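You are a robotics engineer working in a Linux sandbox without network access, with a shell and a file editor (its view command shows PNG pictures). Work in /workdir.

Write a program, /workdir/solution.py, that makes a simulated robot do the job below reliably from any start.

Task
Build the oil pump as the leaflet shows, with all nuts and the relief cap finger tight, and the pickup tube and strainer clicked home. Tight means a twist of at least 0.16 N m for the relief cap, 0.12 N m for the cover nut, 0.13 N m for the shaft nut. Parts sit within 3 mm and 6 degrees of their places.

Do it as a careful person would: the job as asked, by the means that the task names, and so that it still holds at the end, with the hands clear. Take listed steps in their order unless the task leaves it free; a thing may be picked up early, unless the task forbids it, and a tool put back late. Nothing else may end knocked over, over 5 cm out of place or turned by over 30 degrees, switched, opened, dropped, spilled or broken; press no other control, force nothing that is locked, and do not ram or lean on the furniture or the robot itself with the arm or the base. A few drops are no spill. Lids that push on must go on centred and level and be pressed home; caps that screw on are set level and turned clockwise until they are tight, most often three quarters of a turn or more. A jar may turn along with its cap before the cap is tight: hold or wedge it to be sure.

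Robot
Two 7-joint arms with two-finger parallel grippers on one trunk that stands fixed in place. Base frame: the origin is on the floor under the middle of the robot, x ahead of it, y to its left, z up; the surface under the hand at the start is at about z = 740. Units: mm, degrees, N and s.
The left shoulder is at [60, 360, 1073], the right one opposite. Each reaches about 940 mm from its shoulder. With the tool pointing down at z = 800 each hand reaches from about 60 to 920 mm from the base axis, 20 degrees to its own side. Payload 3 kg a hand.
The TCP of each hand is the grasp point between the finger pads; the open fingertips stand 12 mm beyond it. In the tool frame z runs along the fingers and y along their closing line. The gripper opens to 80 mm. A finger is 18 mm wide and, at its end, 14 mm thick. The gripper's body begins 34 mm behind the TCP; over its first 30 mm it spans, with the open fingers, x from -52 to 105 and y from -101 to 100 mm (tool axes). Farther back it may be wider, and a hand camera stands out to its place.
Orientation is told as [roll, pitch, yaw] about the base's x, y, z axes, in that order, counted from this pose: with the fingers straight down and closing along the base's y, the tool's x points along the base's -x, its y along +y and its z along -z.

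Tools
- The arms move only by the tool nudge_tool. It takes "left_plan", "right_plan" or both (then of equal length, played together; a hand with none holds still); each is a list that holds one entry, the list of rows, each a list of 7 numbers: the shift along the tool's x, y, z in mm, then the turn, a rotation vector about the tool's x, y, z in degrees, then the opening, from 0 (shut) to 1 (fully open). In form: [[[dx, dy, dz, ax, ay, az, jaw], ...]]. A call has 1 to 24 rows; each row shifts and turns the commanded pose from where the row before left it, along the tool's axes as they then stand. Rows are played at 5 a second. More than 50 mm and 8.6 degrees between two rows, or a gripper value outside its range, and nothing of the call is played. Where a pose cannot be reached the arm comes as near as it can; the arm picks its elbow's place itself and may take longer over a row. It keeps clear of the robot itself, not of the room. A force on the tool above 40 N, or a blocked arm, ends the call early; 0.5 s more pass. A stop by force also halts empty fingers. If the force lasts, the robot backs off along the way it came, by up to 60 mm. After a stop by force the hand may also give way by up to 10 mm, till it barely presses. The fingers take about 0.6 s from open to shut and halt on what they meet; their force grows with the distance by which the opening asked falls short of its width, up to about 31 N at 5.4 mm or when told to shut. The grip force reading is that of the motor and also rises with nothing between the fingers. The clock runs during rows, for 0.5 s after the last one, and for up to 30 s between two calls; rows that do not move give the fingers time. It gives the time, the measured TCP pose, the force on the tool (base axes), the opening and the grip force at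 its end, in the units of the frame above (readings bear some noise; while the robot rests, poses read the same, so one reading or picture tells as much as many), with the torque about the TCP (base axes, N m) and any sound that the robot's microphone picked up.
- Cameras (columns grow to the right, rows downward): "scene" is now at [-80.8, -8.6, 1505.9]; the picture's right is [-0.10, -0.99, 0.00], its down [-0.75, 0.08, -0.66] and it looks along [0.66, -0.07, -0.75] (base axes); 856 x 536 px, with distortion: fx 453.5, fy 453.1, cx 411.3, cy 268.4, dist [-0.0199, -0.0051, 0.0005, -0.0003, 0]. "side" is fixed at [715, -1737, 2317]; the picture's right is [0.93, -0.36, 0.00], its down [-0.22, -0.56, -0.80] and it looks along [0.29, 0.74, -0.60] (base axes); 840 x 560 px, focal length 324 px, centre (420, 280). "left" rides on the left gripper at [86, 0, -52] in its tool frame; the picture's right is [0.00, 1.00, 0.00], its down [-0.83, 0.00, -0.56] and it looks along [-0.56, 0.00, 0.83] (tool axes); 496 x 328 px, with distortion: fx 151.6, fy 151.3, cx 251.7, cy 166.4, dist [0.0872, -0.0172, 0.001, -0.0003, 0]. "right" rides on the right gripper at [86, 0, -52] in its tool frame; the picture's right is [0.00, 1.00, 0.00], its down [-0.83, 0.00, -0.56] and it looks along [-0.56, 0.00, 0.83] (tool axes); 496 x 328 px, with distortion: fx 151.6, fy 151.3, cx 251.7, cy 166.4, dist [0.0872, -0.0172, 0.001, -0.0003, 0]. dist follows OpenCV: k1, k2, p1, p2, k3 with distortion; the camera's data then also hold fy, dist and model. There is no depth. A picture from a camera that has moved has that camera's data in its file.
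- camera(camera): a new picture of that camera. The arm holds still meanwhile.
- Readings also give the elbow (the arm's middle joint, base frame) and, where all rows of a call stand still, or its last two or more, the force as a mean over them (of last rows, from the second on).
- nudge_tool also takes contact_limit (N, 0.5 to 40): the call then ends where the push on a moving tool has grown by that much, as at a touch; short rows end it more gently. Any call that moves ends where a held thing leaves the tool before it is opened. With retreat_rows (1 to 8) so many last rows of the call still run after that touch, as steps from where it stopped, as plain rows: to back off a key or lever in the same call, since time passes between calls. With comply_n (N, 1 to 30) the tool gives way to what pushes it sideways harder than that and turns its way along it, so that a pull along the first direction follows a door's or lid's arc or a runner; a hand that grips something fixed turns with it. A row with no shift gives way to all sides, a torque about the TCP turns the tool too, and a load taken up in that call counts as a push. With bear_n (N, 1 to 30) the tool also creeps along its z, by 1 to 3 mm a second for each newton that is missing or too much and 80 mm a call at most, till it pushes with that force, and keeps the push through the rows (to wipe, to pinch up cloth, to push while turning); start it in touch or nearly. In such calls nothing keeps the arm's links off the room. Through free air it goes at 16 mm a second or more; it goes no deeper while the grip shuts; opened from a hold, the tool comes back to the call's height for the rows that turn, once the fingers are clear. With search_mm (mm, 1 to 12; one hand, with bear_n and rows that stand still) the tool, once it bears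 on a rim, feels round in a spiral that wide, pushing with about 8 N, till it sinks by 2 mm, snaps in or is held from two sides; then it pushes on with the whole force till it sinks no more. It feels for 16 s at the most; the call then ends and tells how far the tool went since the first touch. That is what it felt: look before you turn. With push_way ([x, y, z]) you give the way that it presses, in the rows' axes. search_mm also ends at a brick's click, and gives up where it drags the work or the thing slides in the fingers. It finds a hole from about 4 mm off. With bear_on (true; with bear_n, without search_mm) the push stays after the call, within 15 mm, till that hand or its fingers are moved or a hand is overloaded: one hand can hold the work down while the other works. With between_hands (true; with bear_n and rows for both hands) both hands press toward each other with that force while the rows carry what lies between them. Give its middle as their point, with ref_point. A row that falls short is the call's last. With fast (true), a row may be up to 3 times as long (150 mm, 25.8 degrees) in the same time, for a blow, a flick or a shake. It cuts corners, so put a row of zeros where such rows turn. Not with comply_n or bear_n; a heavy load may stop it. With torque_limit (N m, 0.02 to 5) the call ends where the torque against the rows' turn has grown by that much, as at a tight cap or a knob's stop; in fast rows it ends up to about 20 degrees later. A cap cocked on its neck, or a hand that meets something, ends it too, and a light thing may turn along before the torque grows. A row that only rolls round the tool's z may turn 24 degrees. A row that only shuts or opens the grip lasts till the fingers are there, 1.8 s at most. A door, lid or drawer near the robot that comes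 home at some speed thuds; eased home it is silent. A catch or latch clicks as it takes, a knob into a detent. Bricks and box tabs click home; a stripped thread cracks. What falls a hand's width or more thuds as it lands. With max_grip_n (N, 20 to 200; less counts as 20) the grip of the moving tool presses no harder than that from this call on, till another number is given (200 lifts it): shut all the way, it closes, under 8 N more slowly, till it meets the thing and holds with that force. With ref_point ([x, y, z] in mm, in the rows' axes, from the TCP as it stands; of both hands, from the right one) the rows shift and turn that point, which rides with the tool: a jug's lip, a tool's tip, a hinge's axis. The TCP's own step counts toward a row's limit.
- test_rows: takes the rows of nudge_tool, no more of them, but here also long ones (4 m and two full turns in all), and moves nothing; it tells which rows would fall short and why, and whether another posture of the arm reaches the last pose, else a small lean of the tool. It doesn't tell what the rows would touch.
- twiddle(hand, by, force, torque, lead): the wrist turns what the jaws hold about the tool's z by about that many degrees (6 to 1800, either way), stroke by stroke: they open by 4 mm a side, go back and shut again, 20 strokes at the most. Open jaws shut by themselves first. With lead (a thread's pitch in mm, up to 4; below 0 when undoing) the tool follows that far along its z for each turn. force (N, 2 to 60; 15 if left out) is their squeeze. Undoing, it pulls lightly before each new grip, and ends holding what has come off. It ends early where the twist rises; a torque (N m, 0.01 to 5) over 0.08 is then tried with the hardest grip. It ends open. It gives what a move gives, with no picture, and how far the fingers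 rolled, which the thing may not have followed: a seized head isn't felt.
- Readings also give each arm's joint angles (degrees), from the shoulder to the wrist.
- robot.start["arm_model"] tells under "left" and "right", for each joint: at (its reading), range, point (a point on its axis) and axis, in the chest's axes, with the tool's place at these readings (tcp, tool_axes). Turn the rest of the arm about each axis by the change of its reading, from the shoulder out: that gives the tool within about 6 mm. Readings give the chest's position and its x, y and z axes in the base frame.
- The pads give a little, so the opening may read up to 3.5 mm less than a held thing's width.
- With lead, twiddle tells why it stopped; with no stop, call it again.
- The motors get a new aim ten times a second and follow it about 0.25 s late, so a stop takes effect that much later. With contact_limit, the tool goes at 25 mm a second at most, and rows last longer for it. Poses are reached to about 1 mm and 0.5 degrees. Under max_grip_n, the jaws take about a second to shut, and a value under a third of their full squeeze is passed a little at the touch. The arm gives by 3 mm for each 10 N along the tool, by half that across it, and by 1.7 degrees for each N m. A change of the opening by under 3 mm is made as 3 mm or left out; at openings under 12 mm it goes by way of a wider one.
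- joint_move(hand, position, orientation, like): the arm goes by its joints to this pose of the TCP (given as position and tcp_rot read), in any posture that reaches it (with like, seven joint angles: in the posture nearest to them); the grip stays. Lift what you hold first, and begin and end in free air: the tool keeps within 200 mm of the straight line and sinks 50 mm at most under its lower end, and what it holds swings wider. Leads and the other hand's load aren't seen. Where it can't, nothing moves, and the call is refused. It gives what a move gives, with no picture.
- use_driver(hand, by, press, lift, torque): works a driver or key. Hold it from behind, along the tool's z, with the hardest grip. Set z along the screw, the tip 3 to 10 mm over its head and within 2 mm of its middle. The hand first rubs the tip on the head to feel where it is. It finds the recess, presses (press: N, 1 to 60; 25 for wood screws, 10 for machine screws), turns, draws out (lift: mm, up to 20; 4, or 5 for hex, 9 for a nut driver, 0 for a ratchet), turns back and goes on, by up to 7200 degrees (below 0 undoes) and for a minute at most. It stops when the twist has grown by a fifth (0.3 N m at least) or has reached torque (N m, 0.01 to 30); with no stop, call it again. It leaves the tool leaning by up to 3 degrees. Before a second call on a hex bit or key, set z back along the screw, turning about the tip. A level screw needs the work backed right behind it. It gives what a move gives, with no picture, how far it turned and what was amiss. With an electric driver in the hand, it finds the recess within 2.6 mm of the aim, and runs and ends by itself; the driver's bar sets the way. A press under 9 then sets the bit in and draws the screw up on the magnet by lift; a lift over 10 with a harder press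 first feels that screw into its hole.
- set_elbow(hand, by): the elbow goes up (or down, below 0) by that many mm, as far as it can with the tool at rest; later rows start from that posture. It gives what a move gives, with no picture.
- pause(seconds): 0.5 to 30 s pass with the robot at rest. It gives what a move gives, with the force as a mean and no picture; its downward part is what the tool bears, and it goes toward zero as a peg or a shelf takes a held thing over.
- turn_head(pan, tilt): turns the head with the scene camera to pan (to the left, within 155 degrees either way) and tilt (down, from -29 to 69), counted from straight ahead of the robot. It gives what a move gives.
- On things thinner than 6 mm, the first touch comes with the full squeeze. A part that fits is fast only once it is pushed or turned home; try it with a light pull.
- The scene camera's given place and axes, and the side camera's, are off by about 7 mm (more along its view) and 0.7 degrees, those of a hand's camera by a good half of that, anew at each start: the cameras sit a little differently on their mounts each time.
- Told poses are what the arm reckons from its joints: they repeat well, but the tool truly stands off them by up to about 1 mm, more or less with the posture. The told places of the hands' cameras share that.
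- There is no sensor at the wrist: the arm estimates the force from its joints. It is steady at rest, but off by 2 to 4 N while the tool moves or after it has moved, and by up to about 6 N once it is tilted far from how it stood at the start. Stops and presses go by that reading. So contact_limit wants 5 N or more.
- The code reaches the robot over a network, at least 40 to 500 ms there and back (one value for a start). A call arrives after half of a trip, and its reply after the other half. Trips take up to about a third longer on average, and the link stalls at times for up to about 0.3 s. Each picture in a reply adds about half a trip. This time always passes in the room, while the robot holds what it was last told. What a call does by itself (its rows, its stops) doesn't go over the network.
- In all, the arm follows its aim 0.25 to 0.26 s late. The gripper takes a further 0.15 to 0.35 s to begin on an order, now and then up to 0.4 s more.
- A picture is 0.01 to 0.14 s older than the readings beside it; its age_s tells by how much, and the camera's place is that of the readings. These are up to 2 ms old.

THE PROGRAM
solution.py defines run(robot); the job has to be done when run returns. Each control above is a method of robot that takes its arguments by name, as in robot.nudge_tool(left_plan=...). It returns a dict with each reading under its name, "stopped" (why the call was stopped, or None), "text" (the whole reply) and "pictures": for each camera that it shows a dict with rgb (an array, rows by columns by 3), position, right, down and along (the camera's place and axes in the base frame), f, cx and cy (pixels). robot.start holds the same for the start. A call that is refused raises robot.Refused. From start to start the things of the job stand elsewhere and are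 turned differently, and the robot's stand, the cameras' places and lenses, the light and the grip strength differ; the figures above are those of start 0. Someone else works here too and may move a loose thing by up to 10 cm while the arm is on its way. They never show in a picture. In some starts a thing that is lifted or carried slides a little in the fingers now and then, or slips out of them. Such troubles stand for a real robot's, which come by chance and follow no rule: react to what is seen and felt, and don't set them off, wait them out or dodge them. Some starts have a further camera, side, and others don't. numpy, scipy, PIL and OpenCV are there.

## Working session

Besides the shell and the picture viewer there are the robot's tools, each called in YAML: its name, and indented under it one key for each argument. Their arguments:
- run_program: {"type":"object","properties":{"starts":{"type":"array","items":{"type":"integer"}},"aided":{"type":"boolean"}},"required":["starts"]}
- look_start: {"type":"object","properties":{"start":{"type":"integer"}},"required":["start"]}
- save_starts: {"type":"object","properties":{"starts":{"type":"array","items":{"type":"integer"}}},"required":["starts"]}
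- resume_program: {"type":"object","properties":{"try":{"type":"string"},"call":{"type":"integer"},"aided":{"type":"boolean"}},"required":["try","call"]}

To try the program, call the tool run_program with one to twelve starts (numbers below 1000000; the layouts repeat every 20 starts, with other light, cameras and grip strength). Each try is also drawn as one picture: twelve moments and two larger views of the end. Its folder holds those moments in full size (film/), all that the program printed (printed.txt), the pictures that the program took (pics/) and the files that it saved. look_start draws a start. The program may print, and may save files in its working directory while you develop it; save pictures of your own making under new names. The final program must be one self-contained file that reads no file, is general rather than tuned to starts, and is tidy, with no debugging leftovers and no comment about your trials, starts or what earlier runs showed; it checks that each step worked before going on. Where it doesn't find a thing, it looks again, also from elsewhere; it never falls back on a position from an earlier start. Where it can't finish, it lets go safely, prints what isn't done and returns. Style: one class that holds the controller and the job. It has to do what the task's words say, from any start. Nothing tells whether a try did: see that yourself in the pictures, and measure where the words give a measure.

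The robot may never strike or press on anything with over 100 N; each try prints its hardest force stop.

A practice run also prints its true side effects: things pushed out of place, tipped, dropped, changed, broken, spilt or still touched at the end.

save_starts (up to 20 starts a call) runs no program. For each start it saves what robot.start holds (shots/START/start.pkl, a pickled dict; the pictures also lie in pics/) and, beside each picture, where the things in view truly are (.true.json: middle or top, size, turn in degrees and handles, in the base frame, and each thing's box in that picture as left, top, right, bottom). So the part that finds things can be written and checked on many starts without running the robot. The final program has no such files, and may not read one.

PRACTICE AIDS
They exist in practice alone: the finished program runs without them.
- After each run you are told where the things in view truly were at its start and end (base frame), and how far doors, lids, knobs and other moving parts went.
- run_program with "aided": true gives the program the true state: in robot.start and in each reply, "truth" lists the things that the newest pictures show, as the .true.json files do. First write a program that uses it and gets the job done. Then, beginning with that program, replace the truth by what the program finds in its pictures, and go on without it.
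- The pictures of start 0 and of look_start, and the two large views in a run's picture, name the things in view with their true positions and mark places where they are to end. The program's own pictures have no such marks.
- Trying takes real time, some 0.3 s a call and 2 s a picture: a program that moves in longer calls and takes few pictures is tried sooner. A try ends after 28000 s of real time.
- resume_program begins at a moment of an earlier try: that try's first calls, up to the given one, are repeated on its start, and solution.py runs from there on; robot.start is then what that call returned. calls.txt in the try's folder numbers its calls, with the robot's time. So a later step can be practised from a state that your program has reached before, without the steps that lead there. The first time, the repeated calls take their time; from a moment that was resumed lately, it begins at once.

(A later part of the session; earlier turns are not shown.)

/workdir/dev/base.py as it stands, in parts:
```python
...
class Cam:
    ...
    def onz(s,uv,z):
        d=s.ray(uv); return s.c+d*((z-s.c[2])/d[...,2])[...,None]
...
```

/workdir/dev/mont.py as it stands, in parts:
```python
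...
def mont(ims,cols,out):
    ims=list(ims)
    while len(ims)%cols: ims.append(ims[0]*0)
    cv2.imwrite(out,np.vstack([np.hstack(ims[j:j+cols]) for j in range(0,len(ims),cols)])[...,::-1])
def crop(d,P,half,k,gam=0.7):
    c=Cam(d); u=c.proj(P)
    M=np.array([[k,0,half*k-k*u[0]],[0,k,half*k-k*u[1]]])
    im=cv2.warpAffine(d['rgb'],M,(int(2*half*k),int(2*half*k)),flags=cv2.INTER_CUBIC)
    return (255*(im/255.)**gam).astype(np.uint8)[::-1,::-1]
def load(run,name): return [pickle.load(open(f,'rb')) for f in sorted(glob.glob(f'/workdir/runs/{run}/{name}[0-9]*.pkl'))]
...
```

```bash
cd /workdir; ls; cat dev/base.py; cat dev/arm.py
```

```text
dev
pics
runs
shots
solution.py
start0
v
import numpy as np, cv2, pickle, json, time
from scipy.spatial.transform import Rotation as Rot
R0=np.diag([-1.,1.,-1.])
def rpy2R(r): return Rot.from_euler('xyz',r,degrees=True).as_matrix()@R0
def R2rpy(R): return Rot.from_matrix(R@R0).as_euler('xyz',degrees=True)
class Cam:
    def __init__(s,p):
        s.rgb=p.get('rgb'); s.c=np.array(p['position'],float)
        s.R=np.array([p['right'],p['down'],p['along']],float)
        s.K=np.array([[p['f'],0,p['cx']],[0,p.get('fy',p['f']),p['cy']],[0,0,1.]])
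        s.d=np.array(p.get('dist',[0]*5),float)
    def proj(s,P):
        P=np.asarray(P,float); q=(P-s.c)@s.R.T
        x=q[...,0]/q[...,2]; y=q[...,1]/q[...,2]; r=x*x+y*y; k1,k2,p1,p2,k3=s.d
        g=1+k1*r+k2*r*r+k3*r**3
        return np.stack([s.K[0,0]*(x*g+2*p1*x*y+p2*(r+2*x*x))+s.K[0,2],s.K[1,1]*(y*g+p1*(r+2*y*y)+2*p2*x*y)+s.K[1,2]],-1)
    def ray(s,uv):
        uv=np.asarray(uv,float); n=cv2.undistortPointsIter(uv.reshape(-1,1,2),s.K,s.d,None,None,(3,50,1e-9)).reshape(-1,2)
        return (np.c_[n,np.ones(len(n))]@s.R).reshape(uv.shape[:-1]+(3,))
    def onz(s,uv,z):
        d=s.ray(uv); return s.c+d*((z-s.c[2])/d[...,2])[...,None]
class Bot:
    def __init__(s,robot):
        s.r=robot; s.last=robot.start; s.jaw={'left':1.,'right':1.}; s.n=0; s.log=[]
    def pose(s,h): return np.array(s.last[h+'_position'],float),rpy2R(s.last[h+'_tcp_rot'])
    def call(s,name,**kw):
        t=time.time(); o=getattr(s.r,name)(**kw); s.n+=1
        if 'left_position' in o: s.last=o
        return o
    def rows(s,p,R,p1,R1,jaw,step=45,ang=8):
        rv=Rot.from_matrix(R.T@R1).as_rotvec(degrees=True)
        n=max(1,int(np.ceil(max(np.linalg.norm(p1-p)/step,np.linalg.norm(rv)/ang))))
        out=[];Rk=R;dR=Rot.from_rotvec(rv/n,degrees=True).as_matrix()
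        for k in range(n):
            out.append([*map(float,Rk.T@(p1-p)/n),*map(float,rv/n),float(jaw)]); Rk=Rk@dR
        return out
    def go(s,h,p1,R1=None,jaw=None,step=45,**kw):
        p,R=s.pose(h)
        if R1 is None: R1=R
        if np.shape(R1)==(3,): R1=rpy2R(R1)
        if jaw is not None: s.jaw[h]=jaw
        rows=s.rows(p,R,np.array(p1,float),R1,s.jaw[h],step)
        for k in range(0,len(rows),24):
            o=s.call('nudge_tool',**{h+'_plan':[rows[k:k+24]]},**kw)
            if o['stopped']: break
        print('   ',h,s.last[h+'_position'],s.last[h+'_tcp_rot'],s.last[h+'_contact_force'],s.last[h+'_moment'],s.last[h+'_grip_width'],'t',s.last['clock'])
        return o
    def keep(s,o,name):
        pickle.dump(o,open(name+'.pkl','wb'))
    def cam_to(s,h,c,rpy):
        R=rpy2R(rpy); return s.go(h,np.array(c,float)-R@np.array([86,0,-52.]),R)
    def snap(s,h,name):
        o=s.call('camera',camera=h); d=dict(o['pictures'][h]); d['tcp']=s.pose(h) if h!='scene' else None; d['truth']=o.get('truth'); d['read']={k:v for k,v in s.last.items() if k not in('pictures',)}
        pickle.dump(d,open(name+'.pkl','wb')); return d
def Ryaw(yaw,pitch=0,roll=0): return rpy2R([roll,pitch,yaw])
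class Arm:
    def __init__(s,b,h):
        s.b=b; s.h=h; s.sync(); s.jaw=min(1,b.last[h+'_grip_width']/80) if b.last[h+'_grasp_force']<5 else 0
    def meas(s): return s.b.pose(s.h)
    def sync(s): s.p,s.R=s.meas(); s.n=0
    def rd(s,k): return s.b.last[s.h+'_'+k]
    def show(s,tag=''):
        if tag in('','fine') and not s.b.last['stopped']: return
        tag=f"#{s.b.n} {tag} "+(s.b.last['stopped'] or '').replace("the force on the tool changed by as much as was asked","touch").split("; the commanded")[0]
        o=s.b.last; extra=[l[:230] for l in o["text"].split("\n") if not l.startswith(("left","right","chest","head","clock","stopped","stops so"))]
        print(f"   {tag} {s.h[0]} {s.rd('position')} {s.rd('tcp_rot')} F{s.rd('contact_force')} M{s.rd('moment')} w{s.rd('grip_width')} g{s.rd('grasp_force')} j7 {s.rd('joint angles')[6]} t{o['clock']}",extra or '')
    def raw(s,rows,tag='',**kw):
        o=s.b.call('nudge_tool',**{s.h+'_plan':[[[float(v) for v in r] for r in rows]]},**kw); s.sync(); s.jaw=rows[-1][6]; s.show(tag); return o
    def to(s,p1,R1=None,jaw=None,step=45,tag='',hold=0,**kw):
        if R1 is None: R1=s.R
        if np.shape(R1)==(): R1=Ryaw(R1)
        if jaw is not None: s.jaw=jaw
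        p1=np.array(p1,float); rows=s.b.rows(s.p,s.R,p1,R1,s.jaw,step)+[[0,0,0,0,0,0,s.jaw]]*hold
        for k in range(0,len(rows),24):
            o=s.b.call('nudge_tool',**{s.h+'_plan':[rows[k:k+24]]},**kw)
            if o['stopped']: break
        m,Rm=s.meas()
        if o['stopped'] or np.linalg.norm(m-p1)>4: s.sync()
        else:
            s.p,s.R=p1,R1
            if s.n<4 and not kw:
                s.n+=1; g=1/(s.n+1); s.p=s.p+g*(m-s.p); s.R=s.R@Rot.from_rotvec(g*Rot.from_matrix(s.R.T@Rm).as_rotvec()).as_matrix()
        s.show(tag); return o
    def z(s,z,**kw): return s.to([s.p[0],s.p[1],z],**kw)
    def fine(s,p1,R1=None,tol=.35):
        p1=np.array(p1,float)
        if R1 is None: R1=s.R
        s.to(p1,R1)
        for k in range(4):
            e=p1-s.meas()[0]
            if np.hypot(*e[:2])<tol: break
            s.to(s.p+e*[.7,.7,0],R1,tag='fine')
    def grip(s,w,**kw):
        s.jaw=w/80; o=s.b.call('nudge_tool',**{s.h+'_plan':[[[0,0,0,0,0,0,s.jaw]]]},**kw); s.show('grip'); return o
    def travel(s,p,yaw,zs=900,jaw=None):
        if s.p[2]<zs-1: s.z(zs)
        s.to([p[0],p[1],zs],yaw,jaw=jaw)
    def look(s,name): return s.b.snap(s.h,name)
def Rz(a):
    a=np.radians(a); return np.array([[np.cos(a),-np.sin(a),0],[np.sin(a),np.cos(a),0],[0,0,1]])
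def B(x,y,z=0): return np.array([620.3,-19.1,z])+Rz(-2.65)@np.array([x,y,0])
def truth(b,names):
    o=b.call('camera',camera='scene')
    print('TRUTH',[(t['name'],t['centre'],t['foot_top_z'],t['yaw'],t['tilt']) for t in o['truth'] if any(n in t['name'] for n in names)])

def where(b,name,near=None):
    o=b.call('camera',camera='scene'); T=[t for t in o['truth'] if t['name']==name]
    t=min(T,key=lambda t:np.hypot(t['centre'][0]-near[0],t['centre'][1]-near[1])); print('at',name,t['centre'],t['yaw']); return np.array(t['centre'][:2]),t['yaw']
def tw(A,tag='twiddle',**kw):
    o=A.b.call('twiddle',hand=A.h,**kw); A.sync(); A.jaw=A.rd('grip_width')/80; A.show(tag); return o
def pick(A,name,near,z,opening,yaw=None,dyaw=0,zs=900,off=[0,0]):
    b=A.b; p,y=where(b,name,near)
    for k in range(3):
        A.travel(p+Rz(y)[:2,:2]@off,y+dyaw if yaw is None else yaw,jaw=opening/80,zs=zs); A.fine([*(p+Rz(y)[:2,:2]@off),z+25])
        q,y=where(b,name,p)
        if np.hypot(*(q-p))<1.5: break
        p=q
    A.z(z); A.grip(0)
def strokes(A,n,ang,wopen,tq=.3,lead=1.5):
    """hand is open at the stroke's start"""
    m=int(np.ceil(ang/24)); p=A.p.copy(); R=A.R.copy(); j=wopen/80
    for k in range(n):
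        o=A.b.call('nudge_tool',**{A.h+'_plan':[[[0,0,0,0,0,0,0]]+[[0,0,0,0,0,ang/m,0]]*m]},torque_limit=tq); A.jaw=0
        A.show(f'stroke{k}')
        if o['stopped']: A.sync(); return True
        dz=lead*ang/360
        A.b.call('nudge_tool',**{A.h+'_plan':[[[0,0,0,0,0,0,j]]+[[0,0,0,0,0,-ang/m,j]]*m+[[0,0,dz,0,0,0,j]]]}); A.jaw=j; A.p=A.p-[0,0,dz]
```

```bash
cd /workdir; cat dev/e6.py; cat runs/008_start0/printed.txt | cut -c1-220 | head -150; tail -15 runs/008_start0/calls.txt | cut -c1-200
```

```text
def run(robot):
    b=Bot(robot); b.call('pause',seconds=.5); L=Arm(b,'left'); R=Arm(b,'right')
    pick(L,'relief plunger',[594,75],771,30,yaw=-100)
    L.travel(B(98,0),-2.65); L.fine(B(98,0,826)); L.look('p3')
    L.to([*L.p[:2],795],step=2,contact_limit=8,tag='insert'); L.z(L.p[2]+1); L.grip(24); L.look('p5'); L.z(880); truth(b,['relief'])
    pick(L,'relief spring',[533,302],778,30,yaw=0)
    L.travel(B(98,0),-92.65+90); L.fine(B(98,0,833)); L.look('r1')
    L.to([*L.p[:2],795],step=2,contact_limit=6,tag='insert'); L.z(L.p[2]+1); L.grip(24); L.look('r2'); L.z(880); truth(b,['relief'])
    pick(L,'relief cap',[545,399],762,50,dyaw=30)
    L.travel(B(98,0),60); L.fine(B(98,0,840)); L.look('c1')
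    L.to([*L.p[:2],795],step=1.5,contact_limit=6,tag='insert'); L.look('c2'); truth(b,['relief'])
    L.raw([[0,0,0,0,0,0,0]]*3,bear_n=10,tag='bear')
    L.raw([[0,0,0,0,0,20,0]]*6,bear_n=10,torque_limit=.3,tag='turn')
    truth(b,['relief']); L.grip(42); truth(b,['relief'])
    L.to(B(98,0,L.p[2]),0); L.to(L.p,60); L.fine(B(98,0,L.p[2]))
    strokes(L,20,120,42); truth(b,['relief','body'])
    o=b.call('pause',seconds=1); L.show('rest')
    L.grip(42); L.z(900); L.travel([560,400],0)
    R.to([600,-250,950],0)
    # cover: over port and boss
    pick(R,'pump cover',[629,-358],764,78,dyaw=0,off=[15,15]); R.look('k0')
    R.z(800); R.look('k1'); truth(b,['cover']); R.z(900)
    R.travel(B(15,15),-2.65); R.fine(B(15,15,874)); R.look('k2')
    R.z(832); R.fine(B(15,15,830)); R.look('k3')
    R.to([*R.p[:2],798],step=1.5,contact_limit=8,tag='insert'); R.look('k4'); truth(b,['pump'])
    R.grip(72); R.z(900); truth(b,['pump','dowel','shaft'])
at relief plunger [594.0, 75.0, 753.0] -53.0
at relief plunger [649.0, 81.0, 753.0] -62.0
at relief plunger [649.0, 81.0, 753.0] -62.0
   #15 grip  l [649.7, 81.3, 771.7] [0.0, 0.1, -99.9] F[0.9, 1.1, 1.9] M[-0.09, 0.04, 0.14] w14.3 g31.3 j7 -61.9 t117.6 
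   #24 insert stopped in row 11 (left hand): touch l [717.6, -23.5, 809.6] [-0.1, -0.1, -3.0] F[2.2, 2.5, 1.6] M[-0.12, 0.27, 0.17] w14.3 g31.0 j7 29.1 t129.0 
   #26 grip  l [717.6, -24.2, 810.4] [0.0, -0.1, -2.9] F[2.8, 1.6, 0.7] M[-0.15, 0.3, 0.13] w24.4 g0.1 j7 29.2 t131.2 
TRUTH [('relief spring', [533.0, 302.0, 758.0], [740.0, 776.0], 26.0, 0), ('relief cap', [545.0, 399.0, 755.0], [740.0, 771.0], -17.0, 0)]
at relief spring [533.0, 302.0, 758.0] 26.0
at relief spring [533.0, 302.0, 758.0] 26.0
   #40 grip  l [532.9, 301.1, 777.7] [-0.1, 0.1, 0.2] F[0.6, 1.0, 1.0] M[-0.03, 0.0, 0.14] w13.5 g31.2 j7 6.1 t143.8 
   #46 insert stopped in row 16 (left hand): touch l [718.5, -23.6, 807.5] [-0.1, -0.2, -2.3] F[1.2, -0.4, 0.6] M[-0.02, 0.08, 0.1] w13.5 g30.8 j7 29.9 t153.2 
   #48 grip  l [718.6, -23.5, 808.3] [-0.1, -0.2, -2.3] F[1.2, -0.4, 0.1] M[-0.02, 0.03, -0.01] w23.7 g0.1 j7 29.9 t155.2 
TRUTH [('relief spring', [719.0, -23.0, 788.0], [770.0, 806.0], 23.0, 0), ('relief cap', [545.0, 399.0, 755.0], [740.0, 771.0], -17.0, 0)]
at relief cap [545.0, 399.0, 755.0] -17.0
at relief cap [545.0, 399.0, 755.0] -17.0
   #62 grip  l [544.5, 398.6, 762.7] [0.0, 0.1, 12.6] F[1.0, 1.1, 0.0] M[0.05, 0.07, 0.09] w29.4 g30.6 j7 3.8 t166.8 
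   #67 insert stopped in row 22 (left hand): touch l [717.8, -23.7, 809.1] [0.1, -0.1, 59.7] F[0.5, 0.8, 1.4] M[-0.02, 0.04, 0.17] w29.4 g31.7 j7 89.0 t177.1 
TRUTH [('relief spring', [719.0, -23.0, 788.0], [770.0, 806.0], 23.0, 0), ('relief cap', [718.0, -23.0, 802.0], [786.0, 817.0], 30.0, 0)]
   #70 bear  l [717.9, -23.7, 809.1] [0.1, -0.1, 59.7] F[-5.6, 2.0, 9.0] M[0.04, 0.08, 0.18] w29.4 g30.4 j7 89.0 t178.6 
   #71 turn  l [717.8, -22.7, 808.6] [0.1, 0.3, -60.2] F[-6.0, 5.9, 9.3] M[-0.14, 0.04, 0.18] w29.4 g30.8 j7 -22.0 t180.8 
TRUTH [('relief spring', [719.0, -23.0, 788.0], [770.0, 806.0], 23.0, 0), ('relief cap', [718.0, -23.0, 801.0], [786.0, 817.0], -90.0, 0)]
   #73 grip  l [717.8, -22.6, 808.5] [0.1, 0.2, -60.2] F[1.8, 1.0, 0.7] M[-0.11, 0.06, 0.16] w41.6 g0.1 j7 -22.0 t182.5 
TRUTH [('relief spring', [719.0, -23.0, 788.0], [770.0, 806.0], 23.0, 0), ('relief cap', [718.0, -23.0, 801.0], [786.0, 817.0], -90.0, 0)]
   #80 stroke0  l [717.8, -22.4, 803.9] [0.0, 0.2, -60.0] F[-2.3, 4.0, 0.0] M[0.13, -0.04, 0.02] w29.6 g30.9 j7 -22.3 t192.0 
   #82 stroke1  l [717.8, -22.5, 803.3] [0.1, 0.2, -59.9] F[-1.4, 5.6, 0.3] M[0.09, 0.18, 0.11] w29.6 g31.1 j7 -22.5 t197.0 
   #84 stroke2  l [717.7, -22.5, 802.8] [0.1, 0.2, -59.9] F[-4.1, 6.3, 1.6] M[-0.2, -0.02, 0.06] w29.6 g31.1 j7 -22.9 t202.0 
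   #86 stroke3  l [718.0, -22.7, 802.3] [0.0, 0.2, -60.1] F[-3.8, 3.5, 1.2] M[0.24, -0.18, 0.05] w29.6 g30.6 j7 -23.3 t206.8 
   #88 stroke4  l [717.8, -22.6, 801.8] [0.1, 0.2, -60.0] F[-2.2, 1.4, 1.6] M[0.28, -0.04, 0.01] w29.6 g30.7 j7 -23.4 t211.8 
   #90 stroke5  l [717.8, -22.5, 801.4] [0.1, 0.3, -60.1] F[-2.6, 5.2, 1.1] M[-0.08, 0.11, -0.02] w29.6 g30.8 j7 -23.7 t216.4 
   #92 stroke6  l [717.9, -22.7, 801.6] [0.2, 0.2, -60.0] F[-2.7, 6.0, 2.1] M[0.06, 0.16, 0.15] w29.6 g31.0 j7 -23.6 t221.6 
   #94 stroke7  l [717.8, -22.4, 800.1] [0.0, 0.3, -59.9] F[-4.0, 6.7, 1.1] M[0.16, -0.2, 0.09] w29.6 g31.1 j7 -23.7 t226.6 
   #96 stroke8  l [717.7, -22.5, 800.5] [0.1, 0.3, -60.0] F[-4.9, 6.0, 1.9] M[0.2, -0.08, 0.17] w29.6 g31.3 j7 -23.9 t231.8 
   #98 stroke9  l [717.9, -22.6, 799.4] [0.1, 0.2, -60.0] F[-1.8, 5.1, 2.7] M[0.05, 0.04, 0.04] w29.6 g30.1 j7 -23.9 t236.8 
   #100 stroke10 stopped in row 6 (left hand): the torque grew by the amount asked l [717.8, -22.5, 798.7] [0.1, 0.2, -58.1] F[1.2, 0.4, 0.1] M[-0.03, 0.12, -0.2] w29.6 g30.9 j7 -22.3 t242.1 
TRUTH [('oil pump body', [644.0, -20.0, 772.0], [740.0, 803.0], -3.0, 0), ('relief spring', [719.0, -23.0, 788.0], [770.0, 806.0], 23.0, 0), ('relief cap', [718.0, -23.0, 796.0], [781.0, 812.0], 32.0, 0)]
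   #102 rest  l [717.8, -22.5, 798.7] [0.2, 0.3, -58.1] F[1.5, 0.0, 0.1] M[0.0, 0.08, -0.18] w29.6 g31.0 j7 -22.2 t243.8 
   #103 grip  l [717.8, -22.4, 798.7] [0.2, 0.3, -57.6] F[1.9, 0.5, 0.1] M[-0.02, 0.17, 0.08] w41.6 g0.1 j7 -21.7 t245.0 
at pump cover [629.0, -358.0, 752.0] 2.0
at pump cover [629.0, -358.0, 752.0] 2.0
   #112 grip  r [643.9, -342.6, 764.0] [0.2, -0.1, 2.0] F[0.0, -0.5, 1.7] M[-0.33, 0.04, -0.17] w61.9 g30.6 j7 -10.6 t257.3 
TRUTH [('pump cover', [628.0, -358.0, 788.0], [776.0, 801.0], 2.0, 0), ('cover nut', [500.0, -319.0, 745.0], [740.0, 751.0], 27.0, 0), ('cover nut', [427.0, -238.0, 745.0], [740.0, 751.0], 17.0, 0), ('cover nut', [579.0,
   #127 insert stopped in row 21 (right hand): touch r [637.0, -4.7, 804.7] [-0.1, 0.1, -2.6] F[0.8, -1.0, -0.6] M[0.18, -0.04, 0.21] w61.9 g30.7 j7 29.8 t272.2 
TRUTH [('oil pump body', [644.0, -20.0, 772.0], [740.0, 803.0], -3.0, 0), ('pump cover', [620.0, -19.0, 792.0], [780.0, 804.0], -3.0, 0)]
   #130 grip  r [636.0, -4.6, 804.6] [-0.1, 0.1, -2.6] F[2.4, -1.1, 0.8] M[0.02, 0.17, 0.06] w71.8 g0.0 j7 29.8 t273.5 
TRUTH [('oil pump body', [644.0, -20.0, 772.0], [740.0, 803.0], -3.0, 0), ('dowel', [674.0, -30.0, 775.0], [754.0, 796.0], -93.0, 1), ('dowel', [567.0, -16.0, 775.0], [754.0, 796.0], -93.0, 1), ('long-shaft gear', [603.0
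212 262.1 s nudge_tool
213 262.9 s nudge_tool
214 263.7 s nudge_tool
215 263.8 s camera
216 264.9 s nudge_tool
217 265.7 s nudge_tool
218 266.5 s nudge_tool
219 267.2 s nudge_tool
220 267.3 s camera
221 272.2 s nudge_tool
222 272.3 s camera
223 272.4 s camera
224 273.5 s nudge_tool
225 274.6 s nudge_tool
226 274.7 s camera
```

View /workdir/start0/pics/000_scene.png

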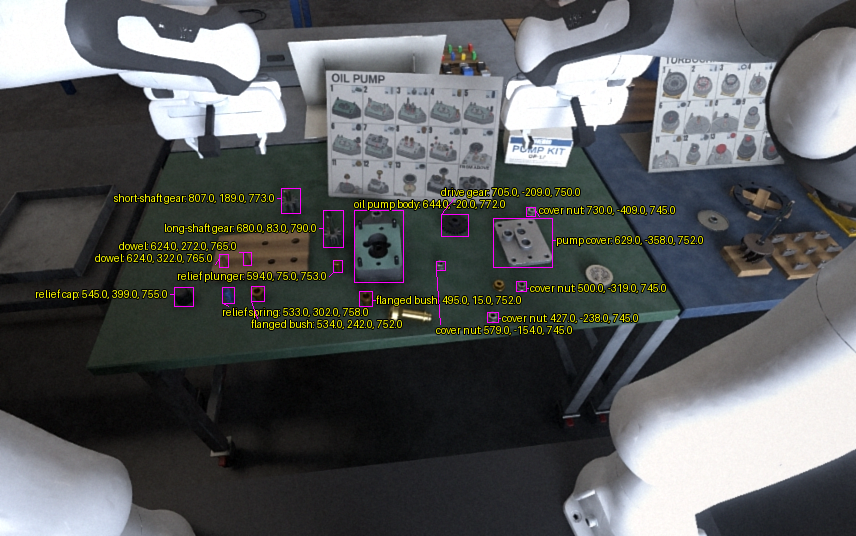

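```bash
cd /workdir; ls runs/008_start0 runs/008_start0/film runs/003_start0; ls v; cat dev/mont.py; cat dev/fit.py; cat shots/0/pics/*scene.true.json | head -c 5000
```

```text
runs/003_start0:
body0.pkl
body1.pkl
body2.pkl
body3.pkl
body4.pkl
body5.pkl
body6.pkl
body7.pkl
bodyn0.pkl
bodyn1.pkl
bush0.pkl
bush1.pkl
bush2.pkl
calls.txt
cap0.pkl
cap1.pkl
cap2.pkl
cover0.pkl
cover1.pkl
cover2.pkl
cover3.pkl
cover4.pkl
cover5.pkl
cover6.pkl
cover7.pkl
drive0.pkl
drive1.pkl
drive2.pkl
drive3.pkl
film
film.png
long0.pkl
long1.pkl
long2.pkl
long3.pkl
long4.pkl
pics
printed.txt
rack0.pkl
rack1.pkl
short0.pkl
short1.pkl
short2.pkl
snut0.pkl
snut1.pkl
snut2.pkl
solution.py
spring0.pkl
spring1.pkl
spring2.pkl
strainer0.pkl
strainer1.pkl
strainer2.pkl
tube0.pkl
tube1.pkl
tube2.pkl
tube3.pkl
tube4.pkl

runs/008_start0:
c1.pkl
c2.pkl
calls.txt
film
film.png
k0.pkl
k1.pkl
k2.pkl
k3.pkl
k4.pkl
p3.pkl
p5.pkl
pics
printed.txt
r1.pkl
r2.pkl
solution.py

runs/008_start0/film:
00_103s.png
01_109s.png
02_122s.png
03_132s.png
04_142s.png
05_157s.png
06_177s.png
07_195s.png
08_232s.png
09_252s.png
10_272s.png
11_275s.png
a.png
b.png
m0.png
m1.png
m2.png
import sys,pickle,glob,cv2,numpy as np
sys.path.insert(0,'/workdir/dev')
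from base import *
def mont(ims,cols,out):
    ims=list(ims)
    while len(ims)%cols: ims.append(ims[0]*0)
    cv2.imwrite(out,np.vstack([np.hstack(ims[j:j+cols]) for j in range(0,len(ims),cols)])[...,::-1])
def crop(d,P,half,k,gam=0.7):
    c=Cam(d); u=c.proj(P)
    M=np.array([[k,0,half*k-k*u[0]],[0,k,half*k-k*u[1]]])
    im=cv2.warpAffine(d['rgb'],M,(int(2*half*k),int(2*half*k)),flags=cv2.INTER_CUBIC)
    return (255*(im/255.)**gam).astype(np.uint8)[::-1,::-1]
def load(run,name): return [pickle.load(open(f,'rb')) for f in sorted(glob.glob(f'/workdir/runs/{run}/{name}[0-9]*.pkl'))]
def ortho(d,P,yaw,hx,hy,k,gam=0.7,grid=10,cam=None,U=None,V=None):
    c=cam or Cam(d); a=np.radians(yaw)
    ex=np.array([np.cos(a),np.sin(a),0]) if U is None else U; ey=np.array([-np.sin(a),np.cos(a),0]) if V is None else V
    X,Y=np.meshgrid((np.arange(int(2*hx*k))+.5)/k-hx,hy-(np.arange(int(2*hy*k))+.5)/k)
    uv=c.proj(np.array(P,float)+X[...,None]*ex+Y[...,None]*ey).astype(np.float32)
    im=cv2.remap(d['rgb'],uv[...,0],uv[...,1],cv2.INTER_CUBIC)
    im=(255*(im/255.)**gam).astype(np.uint8)
    if grid:
        for x in np.arange(-(hx//grid)*grid,hx,grid):
            for y in np.arange(-(hy//grid)*grid,hy,grid):
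                cv2.circle(im,(int((x+hx)*k),int((hy-y)*k)),2 if (x%50==0 and y%50==0) else 1,(255,0,0) if x and y else (255,255,0),-1)
    return im
from mont import *
from scipy.optimize import least_squares
from scipy.ndimage import map_coordinates
def Rz(a):
    a=np.radians(a); return np.array([[np.cos(a),-np.sin(a),0],[np.sin(a),np.cos(a),0],[0,0,1]])
def circ(x,y,z,r,a0=0,a1=360,n=24):
    a=np.radians(np.linspace(a0,a1,n,endpoint=False)+(a1-a0)/n/2); u=np.c_[np.cos(a),np.sin(a),0*a]
    return np.array([x,y,z])+r*u, np.c_[-u[:,1],u[:,0],0*a]
def line(p,q,n=12):
    p=np.array(p,float);q=np.array(q,float); t=(np.arange(n)+.5)/n
    return p+t[:,None]*(q-p), np.tile((q-p)/np.linalg.norm(q-p),(n,1))
def sil(x,y,z0,z1,r,c,n=6,r1=None):
    d=np.array([x-c[0],y-c[1]]); L=np.linalg.norm(d); d/=L; o=[]
    r1=r if r1 is None else r1
    for s in(1,-1):
        k=min(r/L,.99); u=-d*k+s*np.array([-d[1],d[0]])*np.sqrt(1-k*k)
        o.append(line([x+r*u[0],y+r*u[1],z0],[x+r1*u[0],y+r1*u[1],z1],n))
    return np.vstack([o[0][0],o[1][0]]),np.vstack([o[0][1],o[1][1]])
def fixcam(d,e):
    c=Cam(d); R=d['tcp'][1]
    c.c=c.c+R@e[:3]; c.R=c.R@(R@Rot.from_rotvec(e[3:6],degrees=True).as_matrix()@R.T).T
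    return c
def edges(img,uv,nv,rng):
    s=np.arange(-rng-1,rng+1.01,0.25)
    p=uv[:,None]+s[None,:,None]*nv[:,None]
    v=np.stack([map_coordinates(img[...,k],[p[...,1],p[...,0]],order=1,mode='nearest') for k in range(3)],-1)
    g=np.linalg.norm(v[:,4:]-v[:,:-4],axis=-1); s=s[2:-2]
    gw=g*np.exp(-.5*(s/rng)**2)
    k=np.clip(gw.argmax(1),2,len(s)-3); i=np.arange(len(k))
    w=np.stack([np.maximum(g[i,np.clip(k+j,0,len(s)-1)]-.6*g[i,k],0) for j in range(-4,5)],1)
    off=s[k]+.25*(w*np.arange(-4,5)).sum(1)/np.maximum(w.sum(1),1e-6)
    ok=(uv[:,0]>3)&(uv[:,0]<img.shape[1]-4)&(uv[:,1]>3)&(uv[:,1]<img.shape[0]-4)
    return off,g[i,k]*ok
def fit(views,model,P,free,ranges=(6,4,3,2,1.5,1.5),prior={},thr=6):
    """model(P,view_index,campos)->(pts,tangents) in world"""
    P=dict(P)
    def cams(P): return [fixcam(d,np.array([P.get(d.get('hand','')+k,0) for k in('ex','ey','ez','ea','eb','ec')])) for d in views]
    for rng in ranges:
        obs=[]
        for i,(d,c) in enumerate(zip(views,cams(P))):
            X,T=model(P,i,c.c); uv=c.proj(X); t=c.proj(X+.05*T)-uv; t/=np.linalg.norm(t,axis=1)[:,None]+1e-9; nv=np.c_[t[:,1],-t[:,0]]
            off,g=edges(d['rgb'].astype(np.float32),uv,nv,rng); g=g*(((X-c.c)@c.R[2])>10)
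            obs.append((uv+off[:,None]*nv,nv,np.sqrt(np.clip((g-thr)/20,0,1))))
        def res(x):
            Q=dict(P); Q.update(zip(free,x)); o=[]
            for i,(c,(m,nv,w)) in enumerate(zip(cams(Q),obs)):
                o.append(np.nan_to_num(((c.proj(model(Q,i,c.c)[0])-m)*nv).sum(1)*w))
            o.append(np.array([(Q[k]-v[0])/v[1]*.3 for k,v in prior.items()]))
            return np.concatenate(o)
        r=least_squares(res,[P[k] for k in free],loss='cauchy',f_scale=rng/5,max_nfev=12); P.update(zip(free,r.x))
    try: sd=np.sqrt(np.diag(np.linalg.pinv(r.jac.T@r.jac)))*.3
    except: sd=r.x*0
    print('med res',np.median(np.abs(r.fun[r.fun!=0])).round(3),' '.join(f'{k}={v:.2f}({s:.2f})' for k,v,s in zip(free,r.x,sd)))
    return P,cams(P)
def overlay(d,c,X,P,half,k):
    u=c.proj(P); M=np.array([[k,0,half*k-k*u[0]],[0,k,half*k-k*u[1]]])
    im=cv2.warpAffine(d['rgb'],M,(int(2*half*k),int(2*half*k)),flags=cv2.INTER_CUBIC); im=(255*(im/255.)**.7).astype(np.uint8)
    for q in c.proj(X):
        q=M@np.r_[q,1]
        if np.all(np.abs(q)<5000): cv2.circle(im,(int(q[0]*16),int(q[1]*16)),16,(255,0,0),-1,cv2.LINE_AA,4)
    return im[::-1,::-1]
def cat(L): return np.vstack([l[0] for l in L]),np.vstack([l[1] for l in L])
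{"time_s": 0.0, "things": [{"name": "oil pump body", "centre": [644.0, -20.0, 772.0], "size": [186.0, 104.0, 63.0], "yaw": -3.0, "tilt": 0, "foot_top_z": [740.0, 803.0], "box": [354, 210, 403, 282]}, {"name": "dowel", "centre": [624.0, 322.0, 765.0], "size": [10.0, 10.0, 42.0], "yaw": -90.0, "tilt": 0, "foot_top_z": [744.0, 786.0], "box": [219, 254, 228, 267]}, {"name": "dowel", "centre": [624.0, 272.0, 765.0], "size": [10.0, 10.0, 42.0], "yaw": -90.0, "tilt": 0, "foot_top_z": [744.0, 786.0], "box": [243, 252, 251, 265]}, {"name": "long-shaft gear", "centre": [680.0, 83.0, 790.0], "size": [42.0, 41.0, 100.0], "yaw": 29.0, "tilt": 0, "foot_top_z": [740.0, 840.0], "box": [323, 210, 343, 247]}, {"name": "short-shaft gear", "centre": [807.0, 189.0, 773.0], "size": [42.0, 41.0, 66.0], "yaw": 51.0, "tilt": 0, "foot_top_z": [740.0, 806.0], "box": [281, 188, 300, 213]}, {"name": "relief plunger", "centre": [594.0, 75.0, 753.0], "size": [16.0, 16.0, 26.0], "yaw": -53.0, "tilt": 0, "foot_top_z": [740.0, 766.0], "box": [333, 260, 342, 272]}, {"name": "relief spring", "centre": [533.0, 302.0, 758.0], "size": [15.0, 15.0, 36.0], "yaw": 26.0, "tilt": 0, "foot_top_z": [740.0, 776.0], "box": [222, 287, 234, 303]}, {"name": "pump cover", "centre": [629.0, -358.0, 752.0], "size": [140.0, 104.0, 24.0], "yaw": 2.0, "tilt": 0, "foot_top_z": [740.0, 764.0], "box": [493, 218, 552, 267]}, {"name": "flanged bush", "centre": [534.0, 242.0, 752.0], "size": [26.0, 26.0, 25.0], "yaw": -78.0, "tilt": 0, "foot_top_z": [740.0, 765.0], "box": [251, 286, 264, 301]}, {"name": "flanged bush", "centre": [495.0, 15.0, 752.0], "size": [26.0, 26.0, 25.0], "yaw": 108.0, "tilt": 0, "foot_top_z": [740.0, 765.0], "box": [359, 291, 372, 306]}, {"name": "drive gear", "centre": [705.0, -209.0, 750.0], "size": [66.0,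 66.0, 20.0], "yaw": -137.0, "tilt": 0, "foot_top_z": [740.0, 760.0], "box": [441, 214, 468, 236]}, {"name": "relief cap", "centre": [545.0, 399.0, 755.0], "size": [30.0, 35.0, 31.0], "yaw": -17.0, "tilt": 0, "foot_top_z": [740.0, 771.0], "box": [174, 287, 193, 306]}, {"name": "cover nut", "centre": [500.0, -319.0, 745.0], "size": [22.0, 22.0, 11.0], "yaw": 27.0, "tilt": 0, "foot_top_z": [740.0, 751.0], "box": [516, 281, 526, 291]}, {"name": "cover nut", "centre": [427.0, -238.0, 745.0], "size": [22.0, 22.0, 11.0], "yaw": 17.0, "tilt": 0, "foot_top_z": [740.0, 751.0], "box": [487, 312, 498, 322]}, {"name": "cover nut", "centre": [579.0, -154.0, 745.0], "size": [22.0, 22.0, 11.0], "yaw": 108.0, "tilt": 0, "foot_top_z": [740.0, 751.0], "box": [436, 261, 445, 270]}, {"name": "cover nut", "centre": [730.0, -409.0, 745.0], "size": [22.0, 22.0, 11.0], "yaw": -167.0, "tilt": 0, "foot_top_z": [740.0, 751.0], "box": [526, 207, 535, 216]}]}
```

```bash
cd /workdir; cat > dev/t1.py <<'E'
import sys; sys.path.insert(0,'/workdir/dev')
from mont import *
ims=[]
for n,P in (('tube',[441,-72,755]),('strainer',[510,-493,748]),('snut',None),('drive',[705,-209,750]),('bush',[534,242,752])):
    for d in load('003_start0',n)[:3]:
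        c=Cam(d)
        PP=P if P is not None else c.onz(np.array([251.,166]),745)
        ims.append(crop(d,np.array(PP,float),60,2.5))
mont(ims,6,'/workdir/v/a.png')
E
python dev/t1.py; ls runs/003_start0/*.pkl | wc -l; grep -n "" dev/e*.py | grep -i "snut\|strainer\|tube" | head
```

```text
52
dev/e2.py:16:    views('right','strainer',[528,-492],[(0,0,830),(0,45,815),(0,86,815)])
dev/e2.py:17:    views('right','snut',[520,-263],[(0,0,820),(0,40,820),(0,86,820)])
dev/e2.py:18:    views('right','tube',[466,-65],[(0,0,860),(0,40,860),(0,86,860),(-90,0,860),(-90,70,860)])
```

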